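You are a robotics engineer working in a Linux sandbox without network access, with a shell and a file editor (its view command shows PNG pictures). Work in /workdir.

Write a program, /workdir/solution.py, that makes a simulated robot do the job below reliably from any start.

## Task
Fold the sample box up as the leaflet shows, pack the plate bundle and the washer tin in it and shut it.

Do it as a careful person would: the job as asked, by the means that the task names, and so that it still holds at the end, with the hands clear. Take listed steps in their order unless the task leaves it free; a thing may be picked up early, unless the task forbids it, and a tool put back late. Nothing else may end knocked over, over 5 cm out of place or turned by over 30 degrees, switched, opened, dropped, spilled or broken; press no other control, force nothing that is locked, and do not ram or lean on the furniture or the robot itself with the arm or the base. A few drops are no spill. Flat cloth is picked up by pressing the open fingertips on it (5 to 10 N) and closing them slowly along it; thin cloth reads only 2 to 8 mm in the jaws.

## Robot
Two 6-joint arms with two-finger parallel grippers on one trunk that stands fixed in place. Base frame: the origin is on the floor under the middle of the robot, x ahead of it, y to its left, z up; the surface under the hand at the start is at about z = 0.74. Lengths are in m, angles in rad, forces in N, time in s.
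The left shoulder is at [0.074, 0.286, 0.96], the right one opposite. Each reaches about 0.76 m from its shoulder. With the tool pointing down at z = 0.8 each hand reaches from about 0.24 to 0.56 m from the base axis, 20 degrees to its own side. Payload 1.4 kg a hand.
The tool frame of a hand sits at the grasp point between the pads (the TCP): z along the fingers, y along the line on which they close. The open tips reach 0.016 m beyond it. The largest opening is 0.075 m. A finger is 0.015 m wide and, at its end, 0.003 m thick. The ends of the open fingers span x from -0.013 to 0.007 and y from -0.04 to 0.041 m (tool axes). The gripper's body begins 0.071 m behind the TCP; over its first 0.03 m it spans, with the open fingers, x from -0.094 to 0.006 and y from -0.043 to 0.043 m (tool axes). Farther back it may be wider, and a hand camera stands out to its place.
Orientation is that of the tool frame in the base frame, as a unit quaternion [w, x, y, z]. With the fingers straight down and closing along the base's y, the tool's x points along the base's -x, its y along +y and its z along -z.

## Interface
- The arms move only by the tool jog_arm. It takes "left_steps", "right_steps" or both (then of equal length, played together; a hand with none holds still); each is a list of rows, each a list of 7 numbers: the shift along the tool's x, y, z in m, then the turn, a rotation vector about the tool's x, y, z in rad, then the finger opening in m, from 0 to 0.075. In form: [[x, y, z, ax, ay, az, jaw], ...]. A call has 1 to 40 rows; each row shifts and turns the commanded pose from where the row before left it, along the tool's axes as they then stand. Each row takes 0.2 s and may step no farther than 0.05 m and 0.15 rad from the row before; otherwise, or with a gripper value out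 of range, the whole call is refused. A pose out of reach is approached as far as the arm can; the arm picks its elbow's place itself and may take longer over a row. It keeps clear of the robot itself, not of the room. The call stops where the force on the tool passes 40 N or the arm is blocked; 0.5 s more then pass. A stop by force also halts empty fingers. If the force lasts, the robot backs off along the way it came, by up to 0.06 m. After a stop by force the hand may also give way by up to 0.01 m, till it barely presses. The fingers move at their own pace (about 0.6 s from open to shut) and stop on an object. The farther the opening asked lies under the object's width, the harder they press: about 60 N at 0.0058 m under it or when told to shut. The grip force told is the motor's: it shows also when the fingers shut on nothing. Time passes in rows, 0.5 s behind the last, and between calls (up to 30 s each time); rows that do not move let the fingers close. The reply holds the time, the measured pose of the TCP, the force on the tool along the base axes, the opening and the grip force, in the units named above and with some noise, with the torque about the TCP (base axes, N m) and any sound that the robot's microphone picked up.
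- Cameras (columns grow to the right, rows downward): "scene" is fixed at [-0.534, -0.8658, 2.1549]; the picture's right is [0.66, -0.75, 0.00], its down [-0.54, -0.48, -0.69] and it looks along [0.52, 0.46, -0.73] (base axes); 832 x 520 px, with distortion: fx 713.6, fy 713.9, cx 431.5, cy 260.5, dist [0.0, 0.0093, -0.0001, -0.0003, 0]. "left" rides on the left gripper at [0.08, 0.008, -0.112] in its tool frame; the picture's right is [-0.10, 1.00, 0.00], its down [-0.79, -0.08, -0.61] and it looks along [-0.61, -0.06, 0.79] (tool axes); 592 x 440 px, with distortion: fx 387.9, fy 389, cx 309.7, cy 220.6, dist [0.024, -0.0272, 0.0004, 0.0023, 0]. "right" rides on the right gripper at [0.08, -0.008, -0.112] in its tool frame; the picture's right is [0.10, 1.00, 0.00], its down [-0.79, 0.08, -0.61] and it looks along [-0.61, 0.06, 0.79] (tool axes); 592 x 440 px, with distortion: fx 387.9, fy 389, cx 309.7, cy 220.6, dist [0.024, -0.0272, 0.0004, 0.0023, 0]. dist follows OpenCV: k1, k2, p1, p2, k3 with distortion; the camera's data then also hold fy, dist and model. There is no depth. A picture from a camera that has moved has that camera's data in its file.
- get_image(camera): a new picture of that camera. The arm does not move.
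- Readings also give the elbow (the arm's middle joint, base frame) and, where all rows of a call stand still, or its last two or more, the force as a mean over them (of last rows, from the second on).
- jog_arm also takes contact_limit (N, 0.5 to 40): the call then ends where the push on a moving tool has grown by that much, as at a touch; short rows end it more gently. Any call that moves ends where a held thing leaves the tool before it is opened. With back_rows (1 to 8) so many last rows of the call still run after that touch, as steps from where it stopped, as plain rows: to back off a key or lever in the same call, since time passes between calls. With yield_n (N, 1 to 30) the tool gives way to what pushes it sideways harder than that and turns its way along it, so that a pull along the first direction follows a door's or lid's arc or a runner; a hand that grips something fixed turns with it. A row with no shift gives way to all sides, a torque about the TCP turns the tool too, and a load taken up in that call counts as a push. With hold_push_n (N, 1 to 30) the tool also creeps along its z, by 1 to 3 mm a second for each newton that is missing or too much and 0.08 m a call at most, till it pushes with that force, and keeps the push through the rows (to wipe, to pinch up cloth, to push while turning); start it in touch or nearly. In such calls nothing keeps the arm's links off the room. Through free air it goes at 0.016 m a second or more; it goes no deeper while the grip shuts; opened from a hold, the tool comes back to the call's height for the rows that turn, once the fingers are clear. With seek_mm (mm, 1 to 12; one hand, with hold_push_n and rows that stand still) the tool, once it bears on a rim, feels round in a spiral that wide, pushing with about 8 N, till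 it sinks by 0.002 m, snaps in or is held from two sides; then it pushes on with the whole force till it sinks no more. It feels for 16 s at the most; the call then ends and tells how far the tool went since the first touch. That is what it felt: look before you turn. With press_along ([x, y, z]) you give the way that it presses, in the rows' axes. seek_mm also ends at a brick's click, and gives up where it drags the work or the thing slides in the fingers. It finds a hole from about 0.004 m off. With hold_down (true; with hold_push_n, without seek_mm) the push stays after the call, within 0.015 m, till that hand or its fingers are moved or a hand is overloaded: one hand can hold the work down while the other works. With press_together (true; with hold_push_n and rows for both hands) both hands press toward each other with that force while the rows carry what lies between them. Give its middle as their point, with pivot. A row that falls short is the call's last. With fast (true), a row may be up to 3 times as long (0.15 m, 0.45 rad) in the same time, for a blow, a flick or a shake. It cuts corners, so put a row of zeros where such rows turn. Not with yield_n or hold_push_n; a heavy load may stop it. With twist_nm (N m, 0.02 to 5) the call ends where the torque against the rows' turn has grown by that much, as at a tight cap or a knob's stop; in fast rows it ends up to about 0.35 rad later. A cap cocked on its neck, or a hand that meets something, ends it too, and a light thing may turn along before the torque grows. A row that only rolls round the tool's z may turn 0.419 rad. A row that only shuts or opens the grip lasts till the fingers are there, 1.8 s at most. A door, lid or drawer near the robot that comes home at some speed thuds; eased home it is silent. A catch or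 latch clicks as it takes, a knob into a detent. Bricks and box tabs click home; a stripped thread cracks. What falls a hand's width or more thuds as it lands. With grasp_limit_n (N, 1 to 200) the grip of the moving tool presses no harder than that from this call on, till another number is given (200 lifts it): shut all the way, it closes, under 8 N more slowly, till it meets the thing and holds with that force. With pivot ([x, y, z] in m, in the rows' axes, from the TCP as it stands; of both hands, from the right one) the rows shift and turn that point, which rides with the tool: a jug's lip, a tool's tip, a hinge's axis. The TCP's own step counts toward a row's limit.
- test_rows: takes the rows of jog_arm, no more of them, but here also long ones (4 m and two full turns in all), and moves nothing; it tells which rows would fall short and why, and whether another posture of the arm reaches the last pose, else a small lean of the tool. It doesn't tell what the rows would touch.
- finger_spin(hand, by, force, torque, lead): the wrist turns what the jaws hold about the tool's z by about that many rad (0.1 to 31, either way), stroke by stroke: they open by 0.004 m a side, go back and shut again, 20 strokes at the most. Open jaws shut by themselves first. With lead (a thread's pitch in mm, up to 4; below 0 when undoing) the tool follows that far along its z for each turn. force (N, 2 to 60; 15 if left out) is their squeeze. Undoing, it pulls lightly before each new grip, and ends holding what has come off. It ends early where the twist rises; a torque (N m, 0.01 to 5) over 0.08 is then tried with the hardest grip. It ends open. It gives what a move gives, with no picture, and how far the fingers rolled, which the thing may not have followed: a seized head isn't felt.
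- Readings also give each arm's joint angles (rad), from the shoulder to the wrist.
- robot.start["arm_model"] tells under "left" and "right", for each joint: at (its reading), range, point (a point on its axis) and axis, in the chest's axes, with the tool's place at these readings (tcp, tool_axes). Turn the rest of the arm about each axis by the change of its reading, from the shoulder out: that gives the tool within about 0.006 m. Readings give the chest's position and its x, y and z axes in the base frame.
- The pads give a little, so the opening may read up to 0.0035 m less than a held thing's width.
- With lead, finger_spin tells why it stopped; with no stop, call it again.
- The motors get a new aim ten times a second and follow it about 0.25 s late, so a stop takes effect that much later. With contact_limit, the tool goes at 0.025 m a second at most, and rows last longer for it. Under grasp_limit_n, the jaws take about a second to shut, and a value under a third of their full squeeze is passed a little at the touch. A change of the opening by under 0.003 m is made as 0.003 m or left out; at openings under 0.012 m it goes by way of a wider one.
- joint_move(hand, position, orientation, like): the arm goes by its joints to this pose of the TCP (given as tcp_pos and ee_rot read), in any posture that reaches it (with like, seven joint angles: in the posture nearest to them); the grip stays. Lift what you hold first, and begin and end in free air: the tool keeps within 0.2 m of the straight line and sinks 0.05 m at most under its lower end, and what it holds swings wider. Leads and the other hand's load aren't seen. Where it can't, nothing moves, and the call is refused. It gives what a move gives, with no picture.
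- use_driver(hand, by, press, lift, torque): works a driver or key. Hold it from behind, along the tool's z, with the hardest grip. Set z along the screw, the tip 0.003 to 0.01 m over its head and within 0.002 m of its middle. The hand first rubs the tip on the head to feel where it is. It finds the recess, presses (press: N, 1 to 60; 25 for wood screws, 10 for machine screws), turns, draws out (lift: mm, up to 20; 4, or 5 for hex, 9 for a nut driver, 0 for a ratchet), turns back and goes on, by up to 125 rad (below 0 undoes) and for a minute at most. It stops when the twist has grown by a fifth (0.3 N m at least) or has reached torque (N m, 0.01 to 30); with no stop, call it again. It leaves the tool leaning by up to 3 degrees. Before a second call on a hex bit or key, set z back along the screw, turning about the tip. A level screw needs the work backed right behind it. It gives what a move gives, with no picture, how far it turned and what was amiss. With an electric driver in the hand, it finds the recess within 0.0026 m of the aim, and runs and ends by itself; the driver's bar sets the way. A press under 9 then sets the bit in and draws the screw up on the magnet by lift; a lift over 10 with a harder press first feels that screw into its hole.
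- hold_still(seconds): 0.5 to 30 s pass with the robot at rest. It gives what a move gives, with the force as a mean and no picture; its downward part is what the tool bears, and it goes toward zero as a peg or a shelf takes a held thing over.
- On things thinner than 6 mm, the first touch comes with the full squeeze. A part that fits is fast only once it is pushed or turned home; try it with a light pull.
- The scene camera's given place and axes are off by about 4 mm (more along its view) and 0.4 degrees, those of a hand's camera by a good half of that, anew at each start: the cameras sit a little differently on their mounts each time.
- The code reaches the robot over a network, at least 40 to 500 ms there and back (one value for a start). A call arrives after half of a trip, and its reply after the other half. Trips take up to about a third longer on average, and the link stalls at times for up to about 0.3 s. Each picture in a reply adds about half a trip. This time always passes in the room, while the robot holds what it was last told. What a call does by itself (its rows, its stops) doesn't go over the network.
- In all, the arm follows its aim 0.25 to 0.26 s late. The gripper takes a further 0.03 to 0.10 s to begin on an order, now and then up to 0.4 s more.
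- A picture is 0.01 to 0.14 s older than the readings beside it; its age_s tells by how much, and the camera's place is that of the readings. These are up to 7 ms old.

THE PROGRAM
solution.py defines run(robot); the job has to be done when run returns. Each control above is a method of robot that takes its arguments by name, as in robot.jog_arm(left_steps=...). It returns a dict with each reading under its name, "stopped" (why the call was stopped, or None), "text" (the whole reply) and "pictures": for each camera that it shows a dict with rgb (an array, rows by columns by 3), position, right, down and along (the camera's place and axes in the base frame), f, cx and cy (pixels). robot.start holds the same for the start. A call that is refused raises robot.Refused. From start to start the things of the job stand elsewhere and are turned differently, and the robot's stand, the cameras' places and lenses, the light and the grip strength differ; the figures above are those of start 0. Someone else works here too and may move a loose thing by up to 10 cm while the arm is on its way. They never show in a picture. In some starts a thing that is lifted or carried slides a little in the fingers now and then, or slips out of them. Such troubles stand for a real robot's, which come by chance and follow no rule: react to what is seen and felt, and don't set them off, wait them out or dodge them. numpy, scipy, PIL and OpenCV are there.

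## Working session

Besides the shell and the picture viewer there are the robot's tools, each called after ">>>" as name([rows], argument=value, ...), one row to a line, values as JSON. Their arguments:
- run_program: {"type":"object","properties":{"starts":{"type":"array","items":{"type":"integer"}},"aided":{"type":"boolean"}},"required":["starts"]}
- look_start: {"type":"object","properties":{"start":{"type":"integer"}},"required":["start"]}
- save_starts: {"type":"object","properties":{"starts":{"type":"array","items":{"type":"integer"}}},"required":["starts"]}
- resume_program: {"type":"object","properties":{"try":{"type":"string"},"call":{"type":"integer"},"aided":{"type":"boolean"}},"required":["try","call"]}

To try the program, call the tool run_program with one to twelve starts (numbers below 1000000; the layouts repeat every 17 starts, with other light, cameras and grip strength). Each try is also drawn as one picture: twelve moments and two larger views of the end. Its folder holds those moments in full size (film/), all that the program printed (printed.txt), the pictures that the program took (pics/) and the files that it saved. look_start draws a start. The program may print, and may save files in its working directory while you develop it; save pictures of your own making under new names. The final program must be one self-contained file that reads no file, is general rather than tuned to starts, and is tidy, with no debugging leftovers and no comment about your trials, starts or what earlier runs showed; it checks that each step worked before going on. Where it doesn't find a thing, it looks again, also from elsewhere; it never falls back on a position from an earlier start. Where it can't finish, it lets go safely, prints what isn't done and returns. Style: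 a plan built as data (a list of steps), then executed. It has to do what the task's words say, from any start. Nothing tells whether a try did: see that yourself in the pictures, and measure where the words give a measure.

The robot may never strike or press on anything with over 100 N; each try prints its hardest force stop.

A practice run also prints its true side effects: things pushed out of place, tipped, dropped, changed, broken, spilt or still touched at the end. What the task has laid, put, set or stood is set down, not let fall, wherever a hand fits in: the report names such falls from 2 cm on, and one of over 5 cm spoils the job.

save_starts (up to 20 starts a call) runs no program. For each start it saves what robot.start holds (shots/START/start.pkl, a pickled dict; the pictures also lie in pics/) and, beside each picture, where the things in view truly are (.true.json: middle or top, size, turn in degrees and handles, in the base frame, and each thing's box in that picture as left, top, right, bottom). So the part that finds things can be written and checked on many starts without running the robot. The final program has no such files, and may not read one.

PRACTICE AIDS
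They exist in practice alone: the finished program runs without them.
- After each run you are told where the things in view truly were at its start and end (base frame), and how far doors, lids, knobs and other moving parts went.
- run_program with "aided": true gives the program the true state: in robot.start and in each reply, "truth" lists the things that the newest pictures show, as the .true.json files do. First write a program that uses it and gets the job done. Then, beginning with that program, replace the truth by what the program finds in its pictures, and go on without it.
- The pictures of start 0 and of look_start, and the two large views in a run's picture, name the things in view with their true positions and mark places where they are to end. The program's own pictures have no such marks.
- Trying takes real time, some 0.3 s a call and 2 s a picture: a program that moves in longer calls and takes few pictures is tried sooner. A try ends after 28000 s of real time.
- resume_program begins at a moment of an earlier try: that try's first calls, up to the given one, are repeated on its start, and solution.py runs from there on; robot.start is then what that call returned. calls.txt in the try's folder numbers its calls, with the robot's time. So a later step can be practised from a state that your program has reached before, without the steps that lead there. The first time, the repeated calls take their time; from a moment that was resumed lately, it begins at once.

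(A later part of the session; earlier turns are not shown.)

```bash
cd /workdir && cat src/07_plan.py src/08_eyes.py
```

```text
# ---------------------------------------------------------------- the table and what stands on it

class Room:
    """A map of the table: its near edge, the low things on it and the tall ones at the back, which lean away."""

    CELL = 0.005
    XS, YS = np.arange(0.05, 0.95, CELL), np.arange(-0.8, 0.8, CELL)
    POINTS = grid(XS, YS, [TABLE])

    def __init__(self):
        self.edge, self.items = 0.0, {}
        self.tall = self.distances(self.POINTS[:, 0].reshape(len(self.XS), -1) > 0.45)
        self.low = np.ones_like(self.tall)

    def distances(self, taken):
        return distance_transform_edt(~taken) * self.CELL if taken.any() else np.ones(taken.shape)

    def from_blank(self, box):
        return self.distances((panel_at(apply(inv(box), self.POINTS)) >= 0).reshape(len(self.XS), -1))

    def draw(self, sights, box):
        """Makes the map from pictures: a spot is free if one of them shows wood there."""
        def cells(values):
            return np.reshape(values, (len(self.XS), -1))

        def cleaned(mask, size):
            return cv2.morphologyEx(mask.astype(np.uint8), cv2.MORPH_OPEN, np.ones((size, size), np.uint8)) > 0

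        plain, seen = (np.array([pick(layer(s), s.pixels(self.POINTS)) for s in sights]) for layer in (lambda s: s.layers['plain'], lambda s: s.free))
        wood = cleaned(cells(plain.min(0) < -0.5), 3)
        rows = wood[:, wood.sum(0) > 20]
        self.edge = np.percentile(self.XS[rows.argmax(0)], 15)
        free = wood | (self.from_blank(box) < 0.015) | (self.XS < self.edge + 0.02)[:, None]
        for name in self.items:
            free |= cells(block_gaps(np.c_[self.POINTS, np.zeros(len(self.POINTS))], *self.item_block(name)) < 0.02)
        taken = cleaned(~free, 5)
        white = cells(np.maximum(plain, 0).sum(0) > 0.6 * seen.sum(0))
        self.tall = self.distances(np.maximum.accumulate(cleaned(taken & white, 7), 0))
        self.low = self.distances(taken)

    def item_block(self, name):
        return on_table(self.items[name]) @ pose(p=0.008 * Z), np.array([ITEMS[name].length / 2, ITEMS[name].across / 2, 0.008])

    def item_outline(self, name):
        item = ITEMS[name]
        points = ring(item.across / 2, 0) if len(item.turns) == 1 else grid(*(np.linspace(-0.5, 0.5, 4) * size for size in (item.length, item.across)), [0])
        return apply(on_table(self.items[name]), points)

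    def lookup(self, field, x, y):
        return pick(field, np.stack([y - self.YS[0], x - self.XS[0]], -1) / self.CELL)

    def gap(self, balls):
        """The least distance of some balls from what stands on the table for good."""
        x, y, height, radius = np.moveaxis(balls - [0, 0, TABLE, 0], -1, 0)
        tall = np.maximum(0.9 * self.lookup(self.tall, x - 0.45 * height, y), height - 0.28)
        return (np.minimum(tall, np.maximum(self.lookup(self.low, x, y), height - 0.045)) - radius).min(-1)

    def item_gap(self, balls, but=()):
        gaps = [block_gaps(balls, *self.item_block(name)).min(-1) for name in self.items if name not in but]
        return np.min(gaps, 0) if gaps else np.ones(balls.shape[:-2])


# ---------------------------------------------------------------- choosing how to hold the hands, and how to get there

Key = namedtuple('Key', 'point jaw force finger tilt shape step then', defaults=(NONE, NONE, NONE, None, 0.02, 0))
Key.__doc__ = """A moment of a stroke, in the box's frame: where the finger on the side `finger` ends (or the middle between
both), the force exerted, a turn added to the hand's stance, the box's shape by then, the length of a row on the way there,
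and how many seconds to stay (or FEEL: to take the height felt there as the table's)."""
FEEL = -1
Stroke = namedtuple('Stroke', 'keys stances costs touches leave', defaults=((), ()))
Stroke.__doc__ = """Keys, the stances to choose from with their costs, what the fingers may touch, and the keys to let go with."""

GAZE = unit([-0.45, 0, 0.9])
PARK = {h: Aim(tips_at(frame(-Z, -X - 0.6 * SIDE[h] * Y), np.array([0.28, 0.5 * SIDE[h], 0.98])), 0.075) for h in SIDE}
IMPOSSIBLE = 100


def key_across(stance, key):
    return key.jaw / 2 * np.sign(stance[..., 1] @ key.finger)


def key_pose(box, stance, key):
    R = rot(key.tilt) @ stance
    lowest_corner = np.maximum(0.008 * R[..., 2:, 0], -0.002 * R[..., 2:, 0])
    return box @ tips_at(R, key.point + lowest_corner * Z, key_across(stance, key)) * [1, np.linalg.det(box), 1, 1]


def strain(gap, wanted):
    return 3 * np.maximum(0, 1 - gap / wanted) ** 2 + IMPOSSIBLE * (gap < 0)


class Planner:
    """Knows what stands in the arms' way."""

    def __init__(self, rig, room):
        self.rig, self.belief, self.room = rig, rig.belief, room

    def room_gap(self, balls):
        return np.minimum(self.room.gap(balls), trunk_gap(balls) - 0.008)

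    def work_gap(self, balls, box, shape=None, touches=()):
        """The gap to table, box and items; the finger ends may touch, and whole fingers the things named."""
        index, count = np.arange(balls.shape[-2]), len(FINGER)
        ends = (index < 2 * count) & (FINGER[index % count, 2] > -0.004) & bool(touches)
        gap = np.minimum((balls[..., ~ends, 2] - balls[..., ~ends, 3] - TABLE).min(-1), self.room.item_gap(balls, touches))
        lowest = (balls[..., 2] - balls[..., 3]).reshape(-1, len(index)).min(0)
        for name, (T, half) in zip(PANELS, panel_blocks(box, shape or self.belief.shape)):
            used = ~(index < 2 * count if name in touches else ends) & (lowest < T[2, 3] + np.abs(T[2, :3]) @ half + 0.03)
            if used.any():
                gap = np.minimum(gap, block_gaps(balls[..., used, :], T, half).min(-1))
        return gap

    def free_gap(self, balls):
        return np.minimum(self.room_gap(balls), self.work_gap(balls, self.belief.box()))

    def resting(self, hand):
        return arm_balls(hand, self.rig.q[hand], self.rig.aim[hand].jaw)

    def rate(self, hand, stroke, box, keep=40):
        """The best stances for a stroke, their costs, and the arm's shape at each key, as it is and as it is commanded."""
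        q, margin = self.belief.joints(hand, np.stack([key_pose(box, stroke.stances, key) for key in stroke.keys], 1))
        extra, share = lead(hand, q, np.array([box[:3, :3] @ key.force for key in stroke.keys]), END)
        asked = q + extra
        spare = np.minimum(asked - LIMITS[:, 0], LIMITS[:, 1] - asked).min(-1)
        cost = stroke.costs + 8 * (1 - share.min(1)) ** 2 + strain(np.minimum(margin, spare + 0.1).min(1) - 0.04, 0.2)
        cost += IMPOSSIBLE * any(key.force[2] < -8 and apply(box, key.point)[0] < self.room.edge + 0.008 for key in stroke.keys)
        fit = np.argsort(cost)[:5 * keep]
        room, work, shapes = 1.0, 1.0, []
        for i, key in enumerate(stroke.keys):
            balls, ahead = arm_balls(hand, q[fit, i], key.jaw), arm_balls(hand, asked[fit, i], key.jaw)
            room = np.minimum(room, np.minimum(self.room_gap(balls), trunk_gap(ahead) - 0.006))
            work = np.minimum(work, self.work_gap(balls, box, key.shape, stroke.touches))
            shapes.append(np.concatenate([balls, ahead], 1).astype(np.float32))
        cost = cost[fit] + strain(room, 0.025) + strain(work, 0.008)
        best = np.argsort(cost)[:keep]
        return stroke.stances[fit[best]], cost[best], np.stack(shapes, 1)[best]

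    def choose(self, strokes, box, worst=IMPOSSIBLE):
        """The cost and the stances of {hand: stroke}. A second hand stays at its last key if it is one that lets go later;
        else both go in step."""
        (hand, stroke), *rest = strokes.items()
        stances, costs, shapes = self.rate(hand, stroke, box)
        if not rest or costs.min() >= worst:
            return costs.min(), {hand: stances[costs.argmin()]}
        others, other_costs, other_shapes = self.rate(*rest[0], box, 80)
        other_shapes = other_shapes[:, -1:] if rest[0][1].leave else other_shapes
        bounds = costs[:, None] + other_costs + strain(ball_gap(shapes[:, None, 1::4, ::7], other_shapes[:, 1::4, ::7] if other_shapes.shape[1] > 1
                                                                else other_shapes[:, :, ::7]).min(-1), 0.03)
        best = worst, None
        for i, j in zip(*np.unravel_index(np.argsort(bounds, None)[:200], bounds.shape)):
            if bounds[i, j] < best[0]:
                cost = costs[i] + other_costs[j] + strain(ball_gap(shapes[i], other_shapes[j]).min(), 0.03)
                best = min(best, (cost, {hand: stances[i], OTHER[hand]: others[j]}), key=lambda b: b[0])
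        return best

    def best_of(self, options, box):
        """The cost, the strokes and the stances of the best of [{hand: stroke}]."""
        best = IMPOSSIBLE, None, None
        for strokes in options:
            cost, stances = self.choose(strokes, box, best[0])
            if cost < best[0]:
                best = cost, strokes, stances
            if best[0] < 0.4:
                break
        return best

    def aim(self, stance, key):
        box = self.belief.box()
        force = box[:3, :3] @ key.force
        if key.point[2] < 0.004 and apply(box, key.point)[0] < self.room.edge + 0.004:
            force = force * [1, 1, 0]
        return Aim(key_pose(box, stance, key), key.jaw, force, END + self.belief.sense * key_across(stance, key) * Y, key.step)

    def viewpoints(self, hand, target, views, jaw, other):
        """The poses from which a hand's camera looks at a point, for views as in CALIBRATIONS, their postures and costs."""
        azimuths, distances, leans, cants = views.T[..., None]
        R = frame(-Z + 0 * leans, rot(azimuths * SIDE[hand] * Z) @ X) @ rot(leans * Y) @ rot(cants * SIDE[hand] * X)
        T = pose(R, target - distances * (R @ GAZE) - R @ self.belief.lens(hand)[:3, 3])
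        q, margin = self.belief.joints(hand, T)
        balls = arm_balls(hand, q, jaw)
        cost = strain(margin - 0.05, 0.2) + strain(self.free_gap(balls) - 0.015, 0.03)
        if other:
            cost += strain(ball_gap(balls, arm_balls(OTHER[hand], self.belief.joints(OTHER[hand], other.pose)[0], other.jaw)) - 0.02, 0.06)
        return T, q, cost

    def viewpoint(self, hand, target, view, other):
        """A free aim close to that of a view."""
        changes = grid(np.arange(-4, 5) * 0.25, [0, 0.04, 0.08, 0.13], [-0.15, 0, 0.15, 0.3], [0])
        T, _, cost = self.viewpoints(hand, target, changes + view, 0.075, other)
        cost += changes ** 2 @ [1, 40, 6, 0]
        return Aim(T[cost.argmin()], 0.075) if cost.min() < IMPOSSIBLE else PARK[hand]

    def slack(self, hand, paths, jaw, other):
        """By how much each path is clearer than it has to be; toward its ends it need be no clearer than they are."""
        balls = arm_balls(hand, paths, max(jaw, self.rig.aim[hand].jaw))
        gaps = np.minimum(self.free_gap(balls), ball_gap(balls, other))
        share, wanted = np.linspace(0, 1, gaps.shape[-1]), 0.045 if self.rig.carrying == hand else 0.025
        ends = np.minimum(wanted, gaps[..., [0, -1]] - 0.2 * np.abs(gaps[..., [0, -1]])) - wanted
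        return (gaps - wanted + 0.002 - ends[..., :1] * ramp(share, 0.25, 0) - ends[..., 1:] * ramp(share, 0.75, 1)).min(-1)

    def route(self, hand, goal, jaw):
        """Postures that lead clear of everything to the goal, straight or by way of one between; None if there are none."""
        start, other, share = self.rig.q[hand], self.resting(OTHER[hand]), np.linspace(0, 1, 25)[:, None]
        if ball_gap(arm_balls(hand, goal, jaw), other) < 0.012:
            return None
        if self.slack(hand, start + share * (goal - start), jaw, other) > 0:
            return [start, goal]
        rng, best = np.random.default_rng(0), (-0.012, None)
        for spread in (0.15, 0.25, 0.35, 0.5, 0.7):
            vias = (start + goal) / 2 + spread * (rng.normal(size=(30, 6)) * [0.7, 0.7, 0.7, 1, 0.7, 0.7] + [0, -1, 0, 0, 0, 0])
            vias = np.clip(vias, LIMITS[:, 0] + 0.15, LIMITS[:, 1] - 0.15)
            vias = vias[ik(hand, fk(hand, vias))[1] > 0.1, None]
            slack = self.slack(hand, start + ramp(share, 0, 0.5) * (vias - start) + ramp(share, 0.5, 1) * (goal - vias), jaw, other)
            best = max(best, (slack.max(), [start, vias[slack.argmax(), 0], goal]), key=lambda b: b[0])
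            if best[0] > 0:
                break
        return best[1]

    def travel(self, aims):
        """Brings the hands to {hand: aim}: together if the straight ways are free, else one after the other."""
        rig, legs = self.rig, list(aims.items())
        if len(aims) == 2:
            paths = joint_paths({h: [rig.q[h], self.belief.joints(h, aim.pose)[0]] for h, aim in legs})
            if all(self.slack(h, paths[h], aim.jaw, arm_balls(OTHER[h], paths[OTHER[h]], 0.075)) > 0 for h, aim in legs):
                return rig.swing(paths, aims)
        aside = OTHER[legs[0][0]]
        for order in (legs, legs[::-1], [(aside, PARK[aside])] + legs):
            for hand, aim in order:
                if rig.aim[hand] is not aim:
                    postures = self.route(hand, self.belief.joints(hand, aim.pose)[0], aim.jaw)
                    if postures is None:
                        break
                    rig.swing(joint_paths({hand: postures}), {hand: aim})
            else:
                return
        raise Failure('a hand finds no free way')


# ---------------------------------------------------------------- looking
# Views are given as for the left hand: the way from the thing to the camera, the distance, and the tool's lean and cant.

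SEARCHES = [{h: (np.array([x, y * SIDE[h], TABLE]), (azimuth, 0.42, 0, 0)) for h in SIDE}
            for x, y, azimuth in ((0.37, 0.3, 3.6), (0.38, 0.08, 1.9), (0.3, 0.28, 1.9), (0.52, 0.25, 2.6), (0.32, 0.12, 3.0), (0.42, 0.46, 3.6))]
CALIBRATIONS = [(1.6, 0.3, 0.45, 0.0), (1.3, 0.33, -0.3, 0.1), (2.9, 0.3, 0.1, 0.4), (4.6, 0.3, 0.4, 0.0)]
WATCHES = grid(np.arange(0.9, 4.7, 0.4), (0.28, 0.37), (-0.25, 0.05, 0.35), [0])
WATCHING_JAW = 0.012


def carried_by(names):
    """These panels with all that hang on them."""
    names = list(names)
    for name in CREASES:
        if PANELS[name].parent in names:
            names.append(name)
    return names


def groups(names):
    """Creases that give way together go by one name."""
    return list(dict.fromkeys('front wall' if name in FRONT else 'back wall' if name == 'lid' else name for name in names))


def angle_choices(group):
    """The angles that the creases of a group may have."""
    if group == 'front wall':
        wall, top, share = grid(np.arange(0, 95, 7.5), np.arange(0, 95, 15), (0.15, 0.6, 1)).T
        return dict(zip(FRONT, np.unique([wall, top, top * share], axis=1)))
    if group == 'back wall':
        return dict(zip(('back wall', 'lid'), grid(np.arange(0, 95, 3.0), np.arange(0, 100, 6.0)).T))
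    return {group: np.arange(-45 if 'ear' in group else -6, 135, 3.0)}


def fits(fit, share):
    return fit is not None and fit.found.sum() >= max(20, share * fit.shown.sum())


class Eyes:
    """Keeps the belief and the map up with what the hands' cameras see."""

    def __init__(self, rig, planner):
        self.rig, self.belief, self.planner, self.room = rig, rig.belief, planner, planner.room
        self.white, self.blind = {}, {h: Blind(rig.robot.start['pictures'][h], self.belief.lens(h), WATCHING_JAW) for h in SIDE}

    def sight(self, hand):
        picture = self.rig.robot.get_image(camera=hand)['pictures'][hand]
        if hand not in self.white:
            self.white[hand] = white_of(picture)
        return Sight(self.belief, hand, picture, self.white[hand], self.rig.opening(hand), self.planner.resting(OTHER[hand]))

    def visit(self, views):
        """Takes a picture for each of {hand: (point, view)}."""
        aims = {}
        for hand, view in views.items():
            aims[hand] = self.planner.viewpoint(hand, *view, aims.get(OTHER[hand]))
        self.planner.travel(aims)
        return [self.sight(hand) for hand in views]

    def box_ends(self):
        """The end of the box that is each hand's."""
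        lid = apply(panel_poses(self.belief.shape)['lid'], [0, 0.21, 0])
        return dict(zip(SIDE, sorted(apply(self.belief.box(), np.array([[0, -0.05, 0.01], lid * [1, 0.9, 0.6]])), key=lambda p: -p[1])))

    def watch(self, names, known):
        """Takes the two pictures that add most to what is known of each panel, above all of these."""
        belief, aims, poses = self.belief, {}, panel_poses(self.belief.shape)
        weights = np.where(np.isin(list(PANELS), carried_by(names)), 2.0, 0.6) + 5 * np.isin(list(PANELS), names)
        middle = np.mean([apply(poses[name], np.r_[PANELS[name].outline.mean(0), 0]) for name in names or ['base']], 0)
        for hand, end in sorted(self.box_ends().items(), key=lambda pair: np.linalg.norm(pair[1] - apply(belief.box(), middle))):
            targets = np.repeat([end, apply(belief.box(), middle)], len(WATCHES), 0)
            T, q, cost = self.planner.viewpoints(hand, targets, np.tile(WATCHES, (2, 1)), WATCHING_JAW, aims.get(OTHER[hand]))
            cost += 0.3 * np.linalg.norm(q - self.rig.q[hand], axis=1)
            free = np.argsort(cost)[:80]
            gains = telling_edges(self.blind[hand], inv(T[free] @ belief.lens(hand)) @ belief.box(), belief.shape)
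            best = (cost[free] + np.exp(-(known + gains) / 8) @ weights).argmin()
            aims[hand] = Aim(T[free[best]], WATCHING_JAW) if cost[free[best]] < IMPOSSIBLE else PARK[hand]
            known += gains[best]
        self.planner.travel(aims)
        return [self.sight(hand) for hand in aims]

    def fit(self, sight, unsure=()):
        self.belief.move_on(sight.hand, sight.q)
        return fit_box(sight, carried_by(unsure))

    def register(self, sight, share=0.55):
        """Learns from a picture, if the box's edges in it fit."""
        fit = self.fit(sight)
        if fits(fit, share):
            self.belief.learn(self.belief.difference(sight.hand, sight.q, fit.view, fit.creases), fit.information)
        return fit

    def find_blank(self, sights):
        """Tries the best match of each picture, either way round, on all the pictures."""
        belief, before, best = self.belief, deepcopy(vars(self.belief)), (150, None)
        pattern = box_pattern(sights[0], inv(sights[0].camera()) @ on_table([0.4, 0.1, np.pi]), 0.014)
        places = grid(np.arange(0.2, 0.6, 0.015), np.arange(-0.3, 0.36, 0.015), np.arange(-1.57, 1.57, 0.07))
        guesses = [(*best_place(sight, pattern, places + turn * Z), sight) for sight in sights for turn in (0, np.pi)]
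        for _, place, first in sorted(guesses, key=lambda guess: -guess[0])[:6]:
            belief.sense = -np.sign(np.cos(place[2]))
            belief.place(place, 0.05, 0.1)
            found = [self.register(sight) for sight in sorted(sights, key=lambda sight: sight is not first)]
            score = sum(3 * fit.found.sum() - 2 * fit.shown.sum() for fit in found if fit)
            best = max(best, (score, deepcopy(vars(belief))), key=lambda b: b[0])
            vars(belief).update(deepcopy(before))
        vars(belief).update(best[1] or before)
        return best[1] is not None

    def spot(self, name, sights, near=None):
        place = spot_item(name, sights, near)
        if place is not None:
            self.room.items[name] = place
        return place is not None

    def survey(self):
        """Finds the blank and the items, maps the table, and learns the arms' errors from views of the blank."""
        sights, found = self.visit(SEARCHES[0]), False
        for views in SEARCHES[1:]:
            sights += self.visit(views)
            for sight in sights[:4] if len(sights) == 4 else ():
                learn_finger_ends(self.belief, sight.hand, sight.picture, self.rig.opening(sight.hand))
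            found = found or self.find_blank(sights)
            if all([self.spot(name, sights) for name in ITEMS]) and found:
                break
        if not found:
            raise Failure('the blank is not to be seen')
        self.room.draw(sights, self.belief.box())
        for view in CALIBRATIONS:
            for sight in self.visit({hand: (end, view) for hand, end in self.box_ends().items()}):
                learn_finger_ends(self.belief, sight.hand, sight.picture, self.rig.opening(sight.hand))
                self.register(sight)
                sights.append(sight)
        for name in self.room.items:
            self.spot(name, sights, self.room.items[name])
        self.room.draw(sights, self.belief.box())

    def find_item(self, name):
        """Looks for an item where it was, then all over the table."""
        near = self.room.items.pop(name, None)
        views = [] if near is None else [{'left' if near[1] > 0 else 'right': (np.r_[near[:2], TABLE], (2.4, 0.33, 0.3, 0))}]
        if not any(self.spot(name, self.visit(view)) for view in views + SEARCHES):
            raise Failure('the %s is not to be seen' % name)

    def follow_box(self, sights, unsure):
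        """Finds the box again if it was moved."""
        places = np.vstack([self.belief.x[:3], around(self.belief.x[:3], 0.13, 0.008, 0.5, 0.04)])
        scores = sum(sight.match(box_pattern(sight, sight.view(), 0.008, carried_by(unsure)), places) for sight in sights)
        if scores.max() > scores[0] + 0.1:
            self.belief.place(places[scores.argmax()], 0.008, 0.03)

    def scan(self, sights, names):
        """Finds creases anew among all the angles they may have."""
        found = [(sight, self.fit(sight, groups(names))) for sight in sights]
        views = {sight: fit.view for sight, fit in found if fits(fit, 0.4)}
        for group in groups(names) if views else ():
            self.belief.assume(likeliest_shape(views, angle_choices(group)))

    def tally(self, sights):
        """For each panel, how many of its edge points should show in the pictures, and how many do."""
        found = [fit for fit in map(self.fit, sights) if fit]
        return [dict(zip(PANELS, sum((getattr(fit, which) @ OWNED for fit in found), np.zeros(len(PANELS))))) for which in ('shown', 'found')]

    def look(self, unsure=()):
        """Looks at the box with both hands and finds the unsure creases anew, from more sides till they are plain to see."""
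        self.belief.loosen(0.003, 0.02, 0.03)
        sights, unsure, known = [], list(unsure), np.zeros(len(PANELS))
        for last in (False, False, True):
            sights += self.watch(unsure, known)
            self.follow_box(sights[-2:], groups(unsure))
            self.scan(sights, unsure)
            shown, seen = self.tally(sights)
            amiss = [name for name in CREASES if shown[name] >= 8 and seen[name] < 0.35 * shown[name] and name not in unsure]
            if amiss:
                unsure += amiss
                self.scan(sights, unsure)
                shown, seen = self.tally(sights)
            plain = all(sum(seen[name] - shown[name] / 2 for name in carried_by([group])) >= 2 for group in groups(unsure))
            if (plain or last) and any([fits(self.register(sight), 0.65) for sight in sights]):
                return
        raise Failure('the box is not to be made out')

    def glance(self, hand):
        """Makes sure from close by that the box is where it was, and sharpens the aim."""
        self.belief.loosen(0.0005, 0.002)
        sight = self.sight(hand)
        expected = box_edges(sight, sight.view(), self.belief.shape).shown.sum()
        if not fits(self.register(sight, 0.6), 0.5) and expected > 45:
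            raise Failure('the box is not where it was')
```

```bash
cd /workdir && cat src/09_strokes.py
```

```text
# ---------------------------------------------------------------- strokes
# A crease holds about 0.2 N m and springs back to six tenths of how far it was bent, so each is overfolded and held.
# No finger gets under a flat panel, so each is first cracked: held down while the rest of the blank is tipped up.

LEANS = np.arange(-0.7, 0.75, 0.1)
SLOW = 0.0035
HEEL = np.array([-0.094, 0, -0.071])
WALL = 0.0096


def on_panel(shape, name, along, out, depth=0.0):
    """A point of a panel, given from its crease's middle: along +x or +y, outward, and toward the inner face."""
    panel = PANELS[name]
    return apply(panel_poses(shape)[name], panel.hinge + along * np.abs(crease_axis(name)) + out * panel.out + depth * Z)


def panel_ways(shape, name):
    """The way toward a panel's far edge, and the way it moves when folded on."""
    R = panel_poses(shape)[name][:3, :3]
    return R @ PANELS[name].out, R @ Z


def stances(closing, leans=LEANS, swivels=(0,), cants=(0,)):
    """Tool orientations that close along a level way: leaning in the fingers' plane, swivelled about the
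    upright and canted sideways, each either way round, with how far they are from upright."""
    way, lean, swivel, cant = grid((1, -1), leans, swivels, cants).T[..., None]
    found = rot(swivel * Z) @ frame(-Z + 0 * way, np.cross(Z, closing) * way) @ rot(lean * Y) @ rot(cant * X)
    return found, (0.5 * lean ** 2 + 2 * cant ** 2 + 8 * swivel ** 2 * (np.ptp(swivels) < 1))[:, 0]


def edge_stances(out):
    found, costs = stances(out, swivels=(-0.1, 0, 0.1))
    return found, costs + 30 * np.maximum(0, found[:, 2, 0] - 0.35)


def any_stances():
    return stances(X, swivels=np.arange(0, 3.1, 0.26))


def above(key, height):
    return key._replace(point=key.point + height * Z, force=NONE, step=0.02, then=0)


def landing(key, height=0.07):
    """Keys that set the fingers down gently at a key."""
    return [above(key, height), above(key, 0.01), key._replace(force=NONE, step=SLOW, then=0), key]


def holding(point, panel, shape, force=22, jaw=0.05):
    """Presses a panel on the table with the open fingers, while the box takes this shape."""
    keys = landing(Key(np.r_[point[:2], CARD], jaw, -force * Z))
    return Stroke(keys[:-1] + [keys[-1]._replace(shape=shape)], *any_stances(), (panel,), [keys[2], keys[0]])


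def pinching(shape, wall, along, force, then=None):
    """Pinches a wall, sets it upright and presses the box down by it."""
    upright, thick, wide = {**shape, wall: 90}, *((WALL, 0.04) if wall == 'front wall' else (CARD, 0.06))
    key = Key(on_panel(upright, wall, along, width(wall) - 0.022, (thick - CARD) / 2), wide)
    shut = key._replace(jaw=thick - 0.002, shape=upright)
    keys = [above(key, 0.065), key, key._replace(jaw=0.03), key._replace(jaw=0.018), shut, shut, shut._replace(force=-force * Z, shape=then or upright)]
    return Stroke(keys, *stances(PANELS[wall].out), FRONT if wall == 'front wall' else (wall,), [shut, key._replace(jaw=0.04), above(key._replace(jaw=0.04), 0.065)])


def prying(shape, name, edge, along, end):
    """Cracks a crease of the flat blank: tips the blank up by a finger pressed against the opposite edge."""
    axis, out, length = crease_axis(edge), PANELS[edge].out, width(edge)

    def bent(angle):
        return {**shape, name: angle, edge: 0, 'held': name}

    def key(angle, reach, force, step, then=0):
        point = on_panel(bent(angle), edge, along, reach, -CARD / 2)
        return Key(point, 0.045, force, out, (0.6 * np.radians(angle) - 0.15) * axis, bent(angle), step, then)

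    def lifting(share, lift, step, then=0):
        outward, onward = panel_ways(bent(share * end), edge)
        return key(share * end, length, -6 * outward + lift * onward, step, then)

    keys = landing(key(0, length + 0.009, -3 * Z, 0.02, FEEL)) + [key(0, length, -2 * Z - 6 * out, 0.005)]
    keys += [lifting(0.08, 0.5, 0.003), lifting(0.35, 2, 0.007), lifting(0.7, 2, 0.007), lifting(1, 2, 0.007, 7),
             lifting(0.7, 0.6, 0.012), lifting(0.4, 0, 0.012), key(0.35 * end, length + 0.015, NONE, 0.012)]
    return (Stroke(keys + [above(keys[-1], 0.05)], *edge_stances(out), (edge, 'base')),
            holding(on_panel(bent(0), name, along, 0.021), name, bent(end), jaw=0.03))


def hoisting(shape, name, handle, along, spot, end):
    """Cracks a crease: tips the box up by a side that stands."""
    def bent(angle):
        return {**shape, name: angle, 'held': name}

    def grip(angle, depth=0.024):
        return on_panel(bent(angle), handle, along, width(handle) - depth)

    def key(share, jaw, pull=0.0, depth=0.024, step=0.008, then=0):
        angle = share * end
        way = (grip(angle + 1) - grip(angle)) / np.radians(1)
        turn = panel_poses(bent(angle))[handle][:3, :3] @ rot(-np.pi / 2 * crease_axis(handle))
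        return Key(grip(angle, depth), jaw, pull * (0.25 * way / (way @ way) + 0.4 * Z), NONE, rotvec(turn), bent(angle), step, then)

    keys = [key(0, 0.04, depth=-0.04, step=0.02), key(0, 0.04, step=0.02), key(0, 0.001), key(0, 0.001),
            key(0.35, 0.001, 1), key(0.7, 0.001, 1), key(1, 0.001, 0.7, then=7), key(0.65, 0.001, 0.3), key(0.3, 0.001),
            key(0.3, 0.04), key(0.3, 0.04), key(0.3, 0.04, depth=-0.04, step=0.02)]
    found, costs = stances(PANELS[handle].out)
    return (Stroke(keys, found, costs + max(38 - end, 0) / 2 + max(42 - end, 0) / 8, (handle,)),
            holding(on_panel(bent(0), name, *spot), name, bent(end), 20, 0.03))


def sweep_keys(bent, name, along, angles, lever, lean, jaws, finger):
    """A finger goes under a cracked panel's edge and leads it through these angles."""
    axis, out, keys = crease_axis(name), PANELS[name].out, []
    for angle in angles:
        outward, onward = panel_ways(bent(angle), name)
        rise = np.arctan2(outward[2], outward @ out) % (2 * np.pi)
        tilt = np.interp(rise, [1.6, 2.2], [lean, 0])
        way = -outward if rise + tilt > np.pi / 2 else rot(-tilt * axis) @ -Z
        point = on_panel(bent(angle), name, along, width(name), -CARD / 2) + np.interp(rise, [0.4, 1, 1.6], [0.008, 0.015, 0.013]) * way
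        push = np.interp(rise, [0.55, 1.1], [max(0.2 / lever, 3.6), 0])
        key = Key(np.maximum(point, [-1, -1, 0]), np.interp(angle, *jaws), (0.125 + 0.12 * angle / 135) / lever * onward - push * outward,
                  finger * out, -tilt * axis, bent(angle), 0.007)
        if not keys and angle < 40:
            keys = landing(key._replace(point=point * [1, 1, 0] + 0.012 * out, force=-2 * Z, step=0.02, then=FEEL))
            key = key._replace(point=point * [1, 1, 0], force=-Z - push * out, step=0.005)
        elif not keys:
            beside = key._replace(point=point + 0.012 * out)
            keys = [above(beside, 0.06), above(beside, 0)]
        keys.append(key)
    return keys


def sweeping(shape, name, along, end, press, seconds):
    """Folds a cracked panel over, presses on it and lets it come back."""
    start = max(shape[name], 5)
    keys = sweep_keys(lambda angle: {**shape, name: angle}, name, along, np.r_[start, np.linspace(start + 10, end, 11)],
                      width(name), 0.2, ([70, 125], [0.045, 0.02]), 1)
    last = keys[-1]._replace(then=seconds)
    back = [key._replace(force=NONE) for key in keys[-1:-4:-1]]
    keys += [last._replace(force=-press * (Z + 0.25 * PANELS[name].out)) if press else last] + back + [above(back[-1], 0.06)]
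    return Stroke(keys, *edge_stances(PANELS[name].out), (name, PANELS[name].parent))


def tucking(shape, ear, span, end=150):
    """Turns an ear of a standing side inward with the narrow edge of the shut fingers, low down; over this span of
    its angles the hand turns with it."""
    side = PANELS[ear].parent
    upward, along = np.sign(crease_axis(ear) @ PANELS[side].out), -0.017 * PANELS[side].out[0]

    def key(angle, force=0.0, depth=-0.0055, then=0):
        bent = {**shape, ear: angle}
        point = np.minimum(on_panel(bent, ear, along, 0.043, depth), [1, 1, 0.016])
        turn = np.radians(np.clip(angle, *span) - 90) * upward * Z
        return Key(point, 0.0, force * panel_ways(bent, ear)[1] * [1, 1, 0], NONE, turn, bent, 0.01, then)

    start = min(shape[ear], 90)
    first, last = key(start, depth=-0.028), key(0.58 * end, depth=-0.014)
    keys = [above(first, 0.06), first] + [key(angle, 3 if angle < 45 else 1.2) for angle in np.linspace(start + 10, end, 9)[:-1]]
    keys += [key(end, 1.2, then=2), last, above(last, 0.06)]
    found, costs = stances(X, np.arange(-2, 3) * 0.15, np.arange(-2, 3) * 0.2, (-0.15, 0, 0.15, 0.3, -0.3))
    fingers = (rot(first.tilt) @ found)[:, :, 2]
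    leading = [fingers @ PANELS[side].out * -1, fingers @ PANELS[ear].out * -1]
    costs = costs + sum(3 * np.maximum(0, 0.003 * span[0] - lead) for lead in leading) + 1 - np.ptp(span) / 102
    ahead = found[:, :, 0] @ PANELS[ear].out < 0
    return Stroke(keys, found[ahead], costs[ahead], (ear, side))


ROLL_PAUSE = -7


def rolling(shape, way):
    """Lifts the front wall by the inner wall's edge and rolls that over and down, till both lie between the fingers.
    A wall that has been rolled before and has sprung back is caught between the fingers from above."""
    def bent(angle):
        bend = max(angle - 90, 0) / 2
        return {**shape, 'front wall': angle - 2 * bend, 'wall top': bend, 'inner wall': bend}

    def key(point, jaw, force, state):
        return Key(np.r_[0.042 * way, point], jaw, np.array(force, float), Y, NONE, state, 0.007)

    def over(state, force, away=0.0):
        return key(on_panel(state, 'inner wall', 0, 0.037, -CARD / 2 - away)[1:], 0.055, force, state)

    def astride(angle, push, away=0.0):
        state = {**shape, 'front wall': angle}
        return key(on_panel(state, 'front wall', 0, 0.044, -CARD / 2)[1:] + [0.045 - away, 0], 0.045, push * (Y - Z), state)

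    start = sum(shape[name] for name in FRONT)
    if start < 70:
        keys = sweep_keys(bent, 'inner wall', 0.042 * way, np.r_[max(start, 6), np.linspace(start + 10, 90, 6)], 0.117, 0.45, ([25, 80], [0, 0.055]), -1)
    elif start < 120:
        keys = [above(over(shape, NONE, 0.015), 0.06), over(shape, NONE, 0.015), over(shape, (0, 1.5, -1))]
    else:
        first = astride(shape['front wall'], 1, 0.012)
        keys = [above(first, 0.08), first] + [astride(angle, 3.5) for angle in np.linspace(shape['front wall'], 90, 4)]
    keys += [over(bent(angle), force) for angle, force in ((120, (0, 3, -1.7)), (140, (0, 2.4, -3)), (160, (0, 1.5, -4.2))) if start < min(angle - 20, 120)]
    keys += [key(point, jaw, force, bent(angle)) for angle, point, jaw, force in (
        (180, (-0.039, min(0.058, keys[-1].point[2])), 0.055, (0, 0, -5.5)), (200, (-0.041, 0.042), 0.05, (0, -1, -6)),
        (230, (-0.044, 0.025), 0.044, (0, -2, -6)), (240, (-0.052, 0.018), 0.036, (0, -1, -3)), (245, (-0.061, 0.014), 0.03, NONE))]
    free = key((-0.063, 0.02), 0.03, NONE, bent(270))
    found, costs = stances(Y, (-0.35, 0.35), (-0.08, 0, 0.08))
    used = (found[:, 2, 0] > 0) & (found[:, 0, 0] * way > 0)
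    return Stroke(keys + [free, above(free, 0.07)], found[used], costs[used], FRONT + ('near front ear', 'far front ear'))


def latching(shape):
    """Presses the inner wall's two tabs home."""
    keys = []
    for x in (0.035, -0.035):
        key = Key(np.array([x, -0.0775, 0.059]), 0.0, -25 * Z, shape=shape)
        keys += [above(key, 0.035), key._replace(force=-3 * Z, step=0.005), key._replace(then=0.5), key._replace(force=NONE), above(key, 0.035)]
    return Stroke(keys, *stances(Y), FRONT)


def lid_at(shape, angle):
    """The shape with the lid turned this far from the table: the back wall goes first."""
    lid = max(shape['lid'], angle - 90)
    return {**shape, 'back wall': angle - lid, 'lid': lid}


def raising(shape, wing, end=50):
    """Cracks the back wall's crease: lifts the lid by a wing."""
    def bent(angle):
        return {**lid_at(shape, angle), wing: 95}

    def grip(angle, depth=0.022):
        return on_panel(bent(angle), wing, 0, width(wing) - depth)

    def key(angle, jaw, pull=0.0, depth=0.022, step=0.012, then=0):
        way = (grip(angle + 1) - grip(angle)) / np.radians(1)
        turn = rot(np.radians(angle - 25) * X) @ rot(np.radians(5) * crease_axis(wing))
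        return Key(grip(angle, depth), jaw, pull * 0.25 * way / (way @ way), NONE, rotvec(turn), bent(angle), step, then)

    start, rest = shape['back wall'] + shape['lid'], 0.45 * end
    keys = [key(start, 0.075, depth=-0.04, step=0.02), key(start, 0.075, step=0.02), key(start, 0.03), key(start, 0.001), key(start, 0.001)]
    keys += [key(angle, 0.001, 1, then=4 * (angle == end)) for angle in np.linspace(start + 12, end, 4)]
    keys += [key(0.7 * end, 0.001), key(rest, 0.001), key(rest, 0.04), key(rest, 0.075), key(rest, 0.075, depth=-0.04, step=0.02)]
    return Stroke(keys, *stances(PANELS[wing].out), (wing,))


def lid_key(shape, angle, push=None):
    """The shut fingers lead the lid near its front edge."""
    bent = lid_at(shape, angle)
    outward, onward = panel_ways(bent, 'lid')
    tilt = np.interp(angle, [90, 130], [0.3, 0])
    way = -outward if np.radians(angle) + tilt > np.pi / 2 else rot(-tilt * X) @ -Z
    point = on_panel(bent, 'lid', 0.025, width('lid') + CARD / 2, -CARD / 2) + np.interp(angle, [120, 150], [0.022, 0.035]) * way
    push = np.interp(angle, [80, 100, 150], [0.8, 1.6, 1.2]) if push is None else push
    return Key(point + 0.003 * Y * (angle < 150), 0.0, push * onward - np.interp(angle, [30, 70], [1.5, 0]) * outward, NONE, -tilt * X, bent, 0.012)


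def lid_keys(shape, end):
    start = min(shape['back wall'] + shape['lid'], end - 2)
    first = lid_key(shape, start)
    behind = first._replace(point=first.point + 0.02 * Y)
    return [above(behind, 0.08), above(behind, 0), first] + [lid_key(shape, angle) for angle in np.linspace(start, end, 2 + int((end - start) / 11))[1:]]


def lid_stances():
    return stances(Y, swivels=(-0.2, 0, 0.2))


def tipping(shape, end=112):
    """Folds the back wall up by the lid, and lets it come back."""
    keys = lid_keys(shape, end)
    back = [lid_key({**shape, 'lid': 0.3 * (end - 90)}, angle)._replace(force=NONE) for angle in (95, 80, 65, 52)]
    keys += [keys[-1]._replace(then=6)] + back + [back[-1]._replace(point=back[-1].point + [0, 0.035, 0.02])]
    return Stroke(keys, *lid_stances(), ('lid', 'flap'))


def shutting(shape):
    """One hand leads the lid down while the other pushes the flap in behind the front wall."""
    def flap_key(angle, flap, push, away=0.0):
        bent = {**lid_at(shape, angle), 'flap': flap}
        return Key(on_panel(bent, 'flap', -0.02, 0.031, -0.0035 - away), 0.0, push * panel_ways(bent, 'flap')[1], NONE, NONE, bent, 0.008)

    loose = max(shape['flap'], 58)
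    steps = [(135, loose, 0, 0.045), (150, loose, 0, 0.025), (150, loose, 0, 0.003), (152, 85, 2), (154, 106, 4), (159, 106, 4), (164, 106, 4), (167, 106, 4)]
    lid, flap = lid_keys(shape, 124), [flap_key(*step) for step in steps]
    flap = [flap[0]._replace(shape=key.shape, step=0.02) for key in lid] + flap
    lid += [lid_key(shape, step[0]) for step in steps] + [lid_key(shape, *step) for step in ((169, 2), (175, 2.5), (180, 3), (180, 5), (180, 0))]
    lid.append(above(lid[-1], 0.06))
    away = [flap[-1]._replace(point=flap[-1].point + shift, force=NONE) for shift in ([0, -0.02, 0.012], [0, -0.04, 0.03])]
    flap += [away[min(i, 1)]._replace(shape={**key.shape, 'flap': 90}) for i, key in enumerate(lid[len(flap):])]
    slopes, swings, rolls = grid((0.7, 0.8, 0.9), np.arange(-2, 3) * 0.25, np.arange(12) * np.pi / 6).T[..., None]
    pokes = frame(np.sin(slopes) * (rot(swings * Z) @ Y) - np.cos(slopes) * Z, Z) @ rot(rolls * Z)
    return (Stroke([key._replace(shape=other.shape) for key, other in zip(lid, flap)], *lid_stances(), ('lid', 'flap')),
            Stroke(flap, pokes, ((slopes - 0.8) ** 2 + 0.5 * swings ** 2)[:, 0], ('base',)))


def dragging(move, spot, force=9):
    """Slides the flat blank by the fingers' friction; move is its new pose in its own frame."""
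    start, turn = np.r_[spot, CARD], rotvec(move[:3, :3])
    way = unit(apply(move, start) - start)
    end = Key(apply(move, start) + 0.003 * way, 0.05, -force * Z, NONE, turn, None, 0.008)
    keys, pull = landing(Key(start, 0.05, -force * Z)), force * (0.55 * way - Z)
    return Stroke(keys + [keys[-1]._replace(force=pull), end._replace(force=pull), end, above(end, 0.004), above(end, 0.07)], *any_stances(), ('base', 'lid'))


def towing(shape, move, wall):
    """Slides the box by a wall that stands."""
    grip = pinching(shape, wall, 0, 0)
    moved = [key._replace(point=apply(move, key.point), tilt=rotvec(move[:3, :3]), step=0.008) for key in grip.leave]
    return Stroke(grip.keys + moved, grip.stances, grip.costs, tuple(PANELS))


def carrying(name, start, goal, turn, height):
    """Picks an item up at one place (x, y, yaw) and sets it down, turned by so much, at another."""
    item = ITEMS[name]
    pick = Key(np.r_[start[:2], 0.003], 0.075, NONE, NONE, -turn * Z, None, 0.006)
    put = Key(np.r_[goal[:2], height + 0.0035], 0.0, item.weight * Z, NONE, NONE, None, 0.004)
    loose = put._replace(jaw=item.across + 0.012, force=NONE)
    keys = [above(pick, 0.08), above(pick, 0.02), pick, above(pick, 0.08)._replace(jaw=0.0, force=put.force, step=0.012),
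            above(put, 0.11)._replace(force=put.force), above(put, 0.012)._replace(force=put.force, step=0.012), put, loose, above(loose, 0.1)]
    return Stroke(keys, *stances(rot(goal[2] * Z) @ Y), (name,))
```

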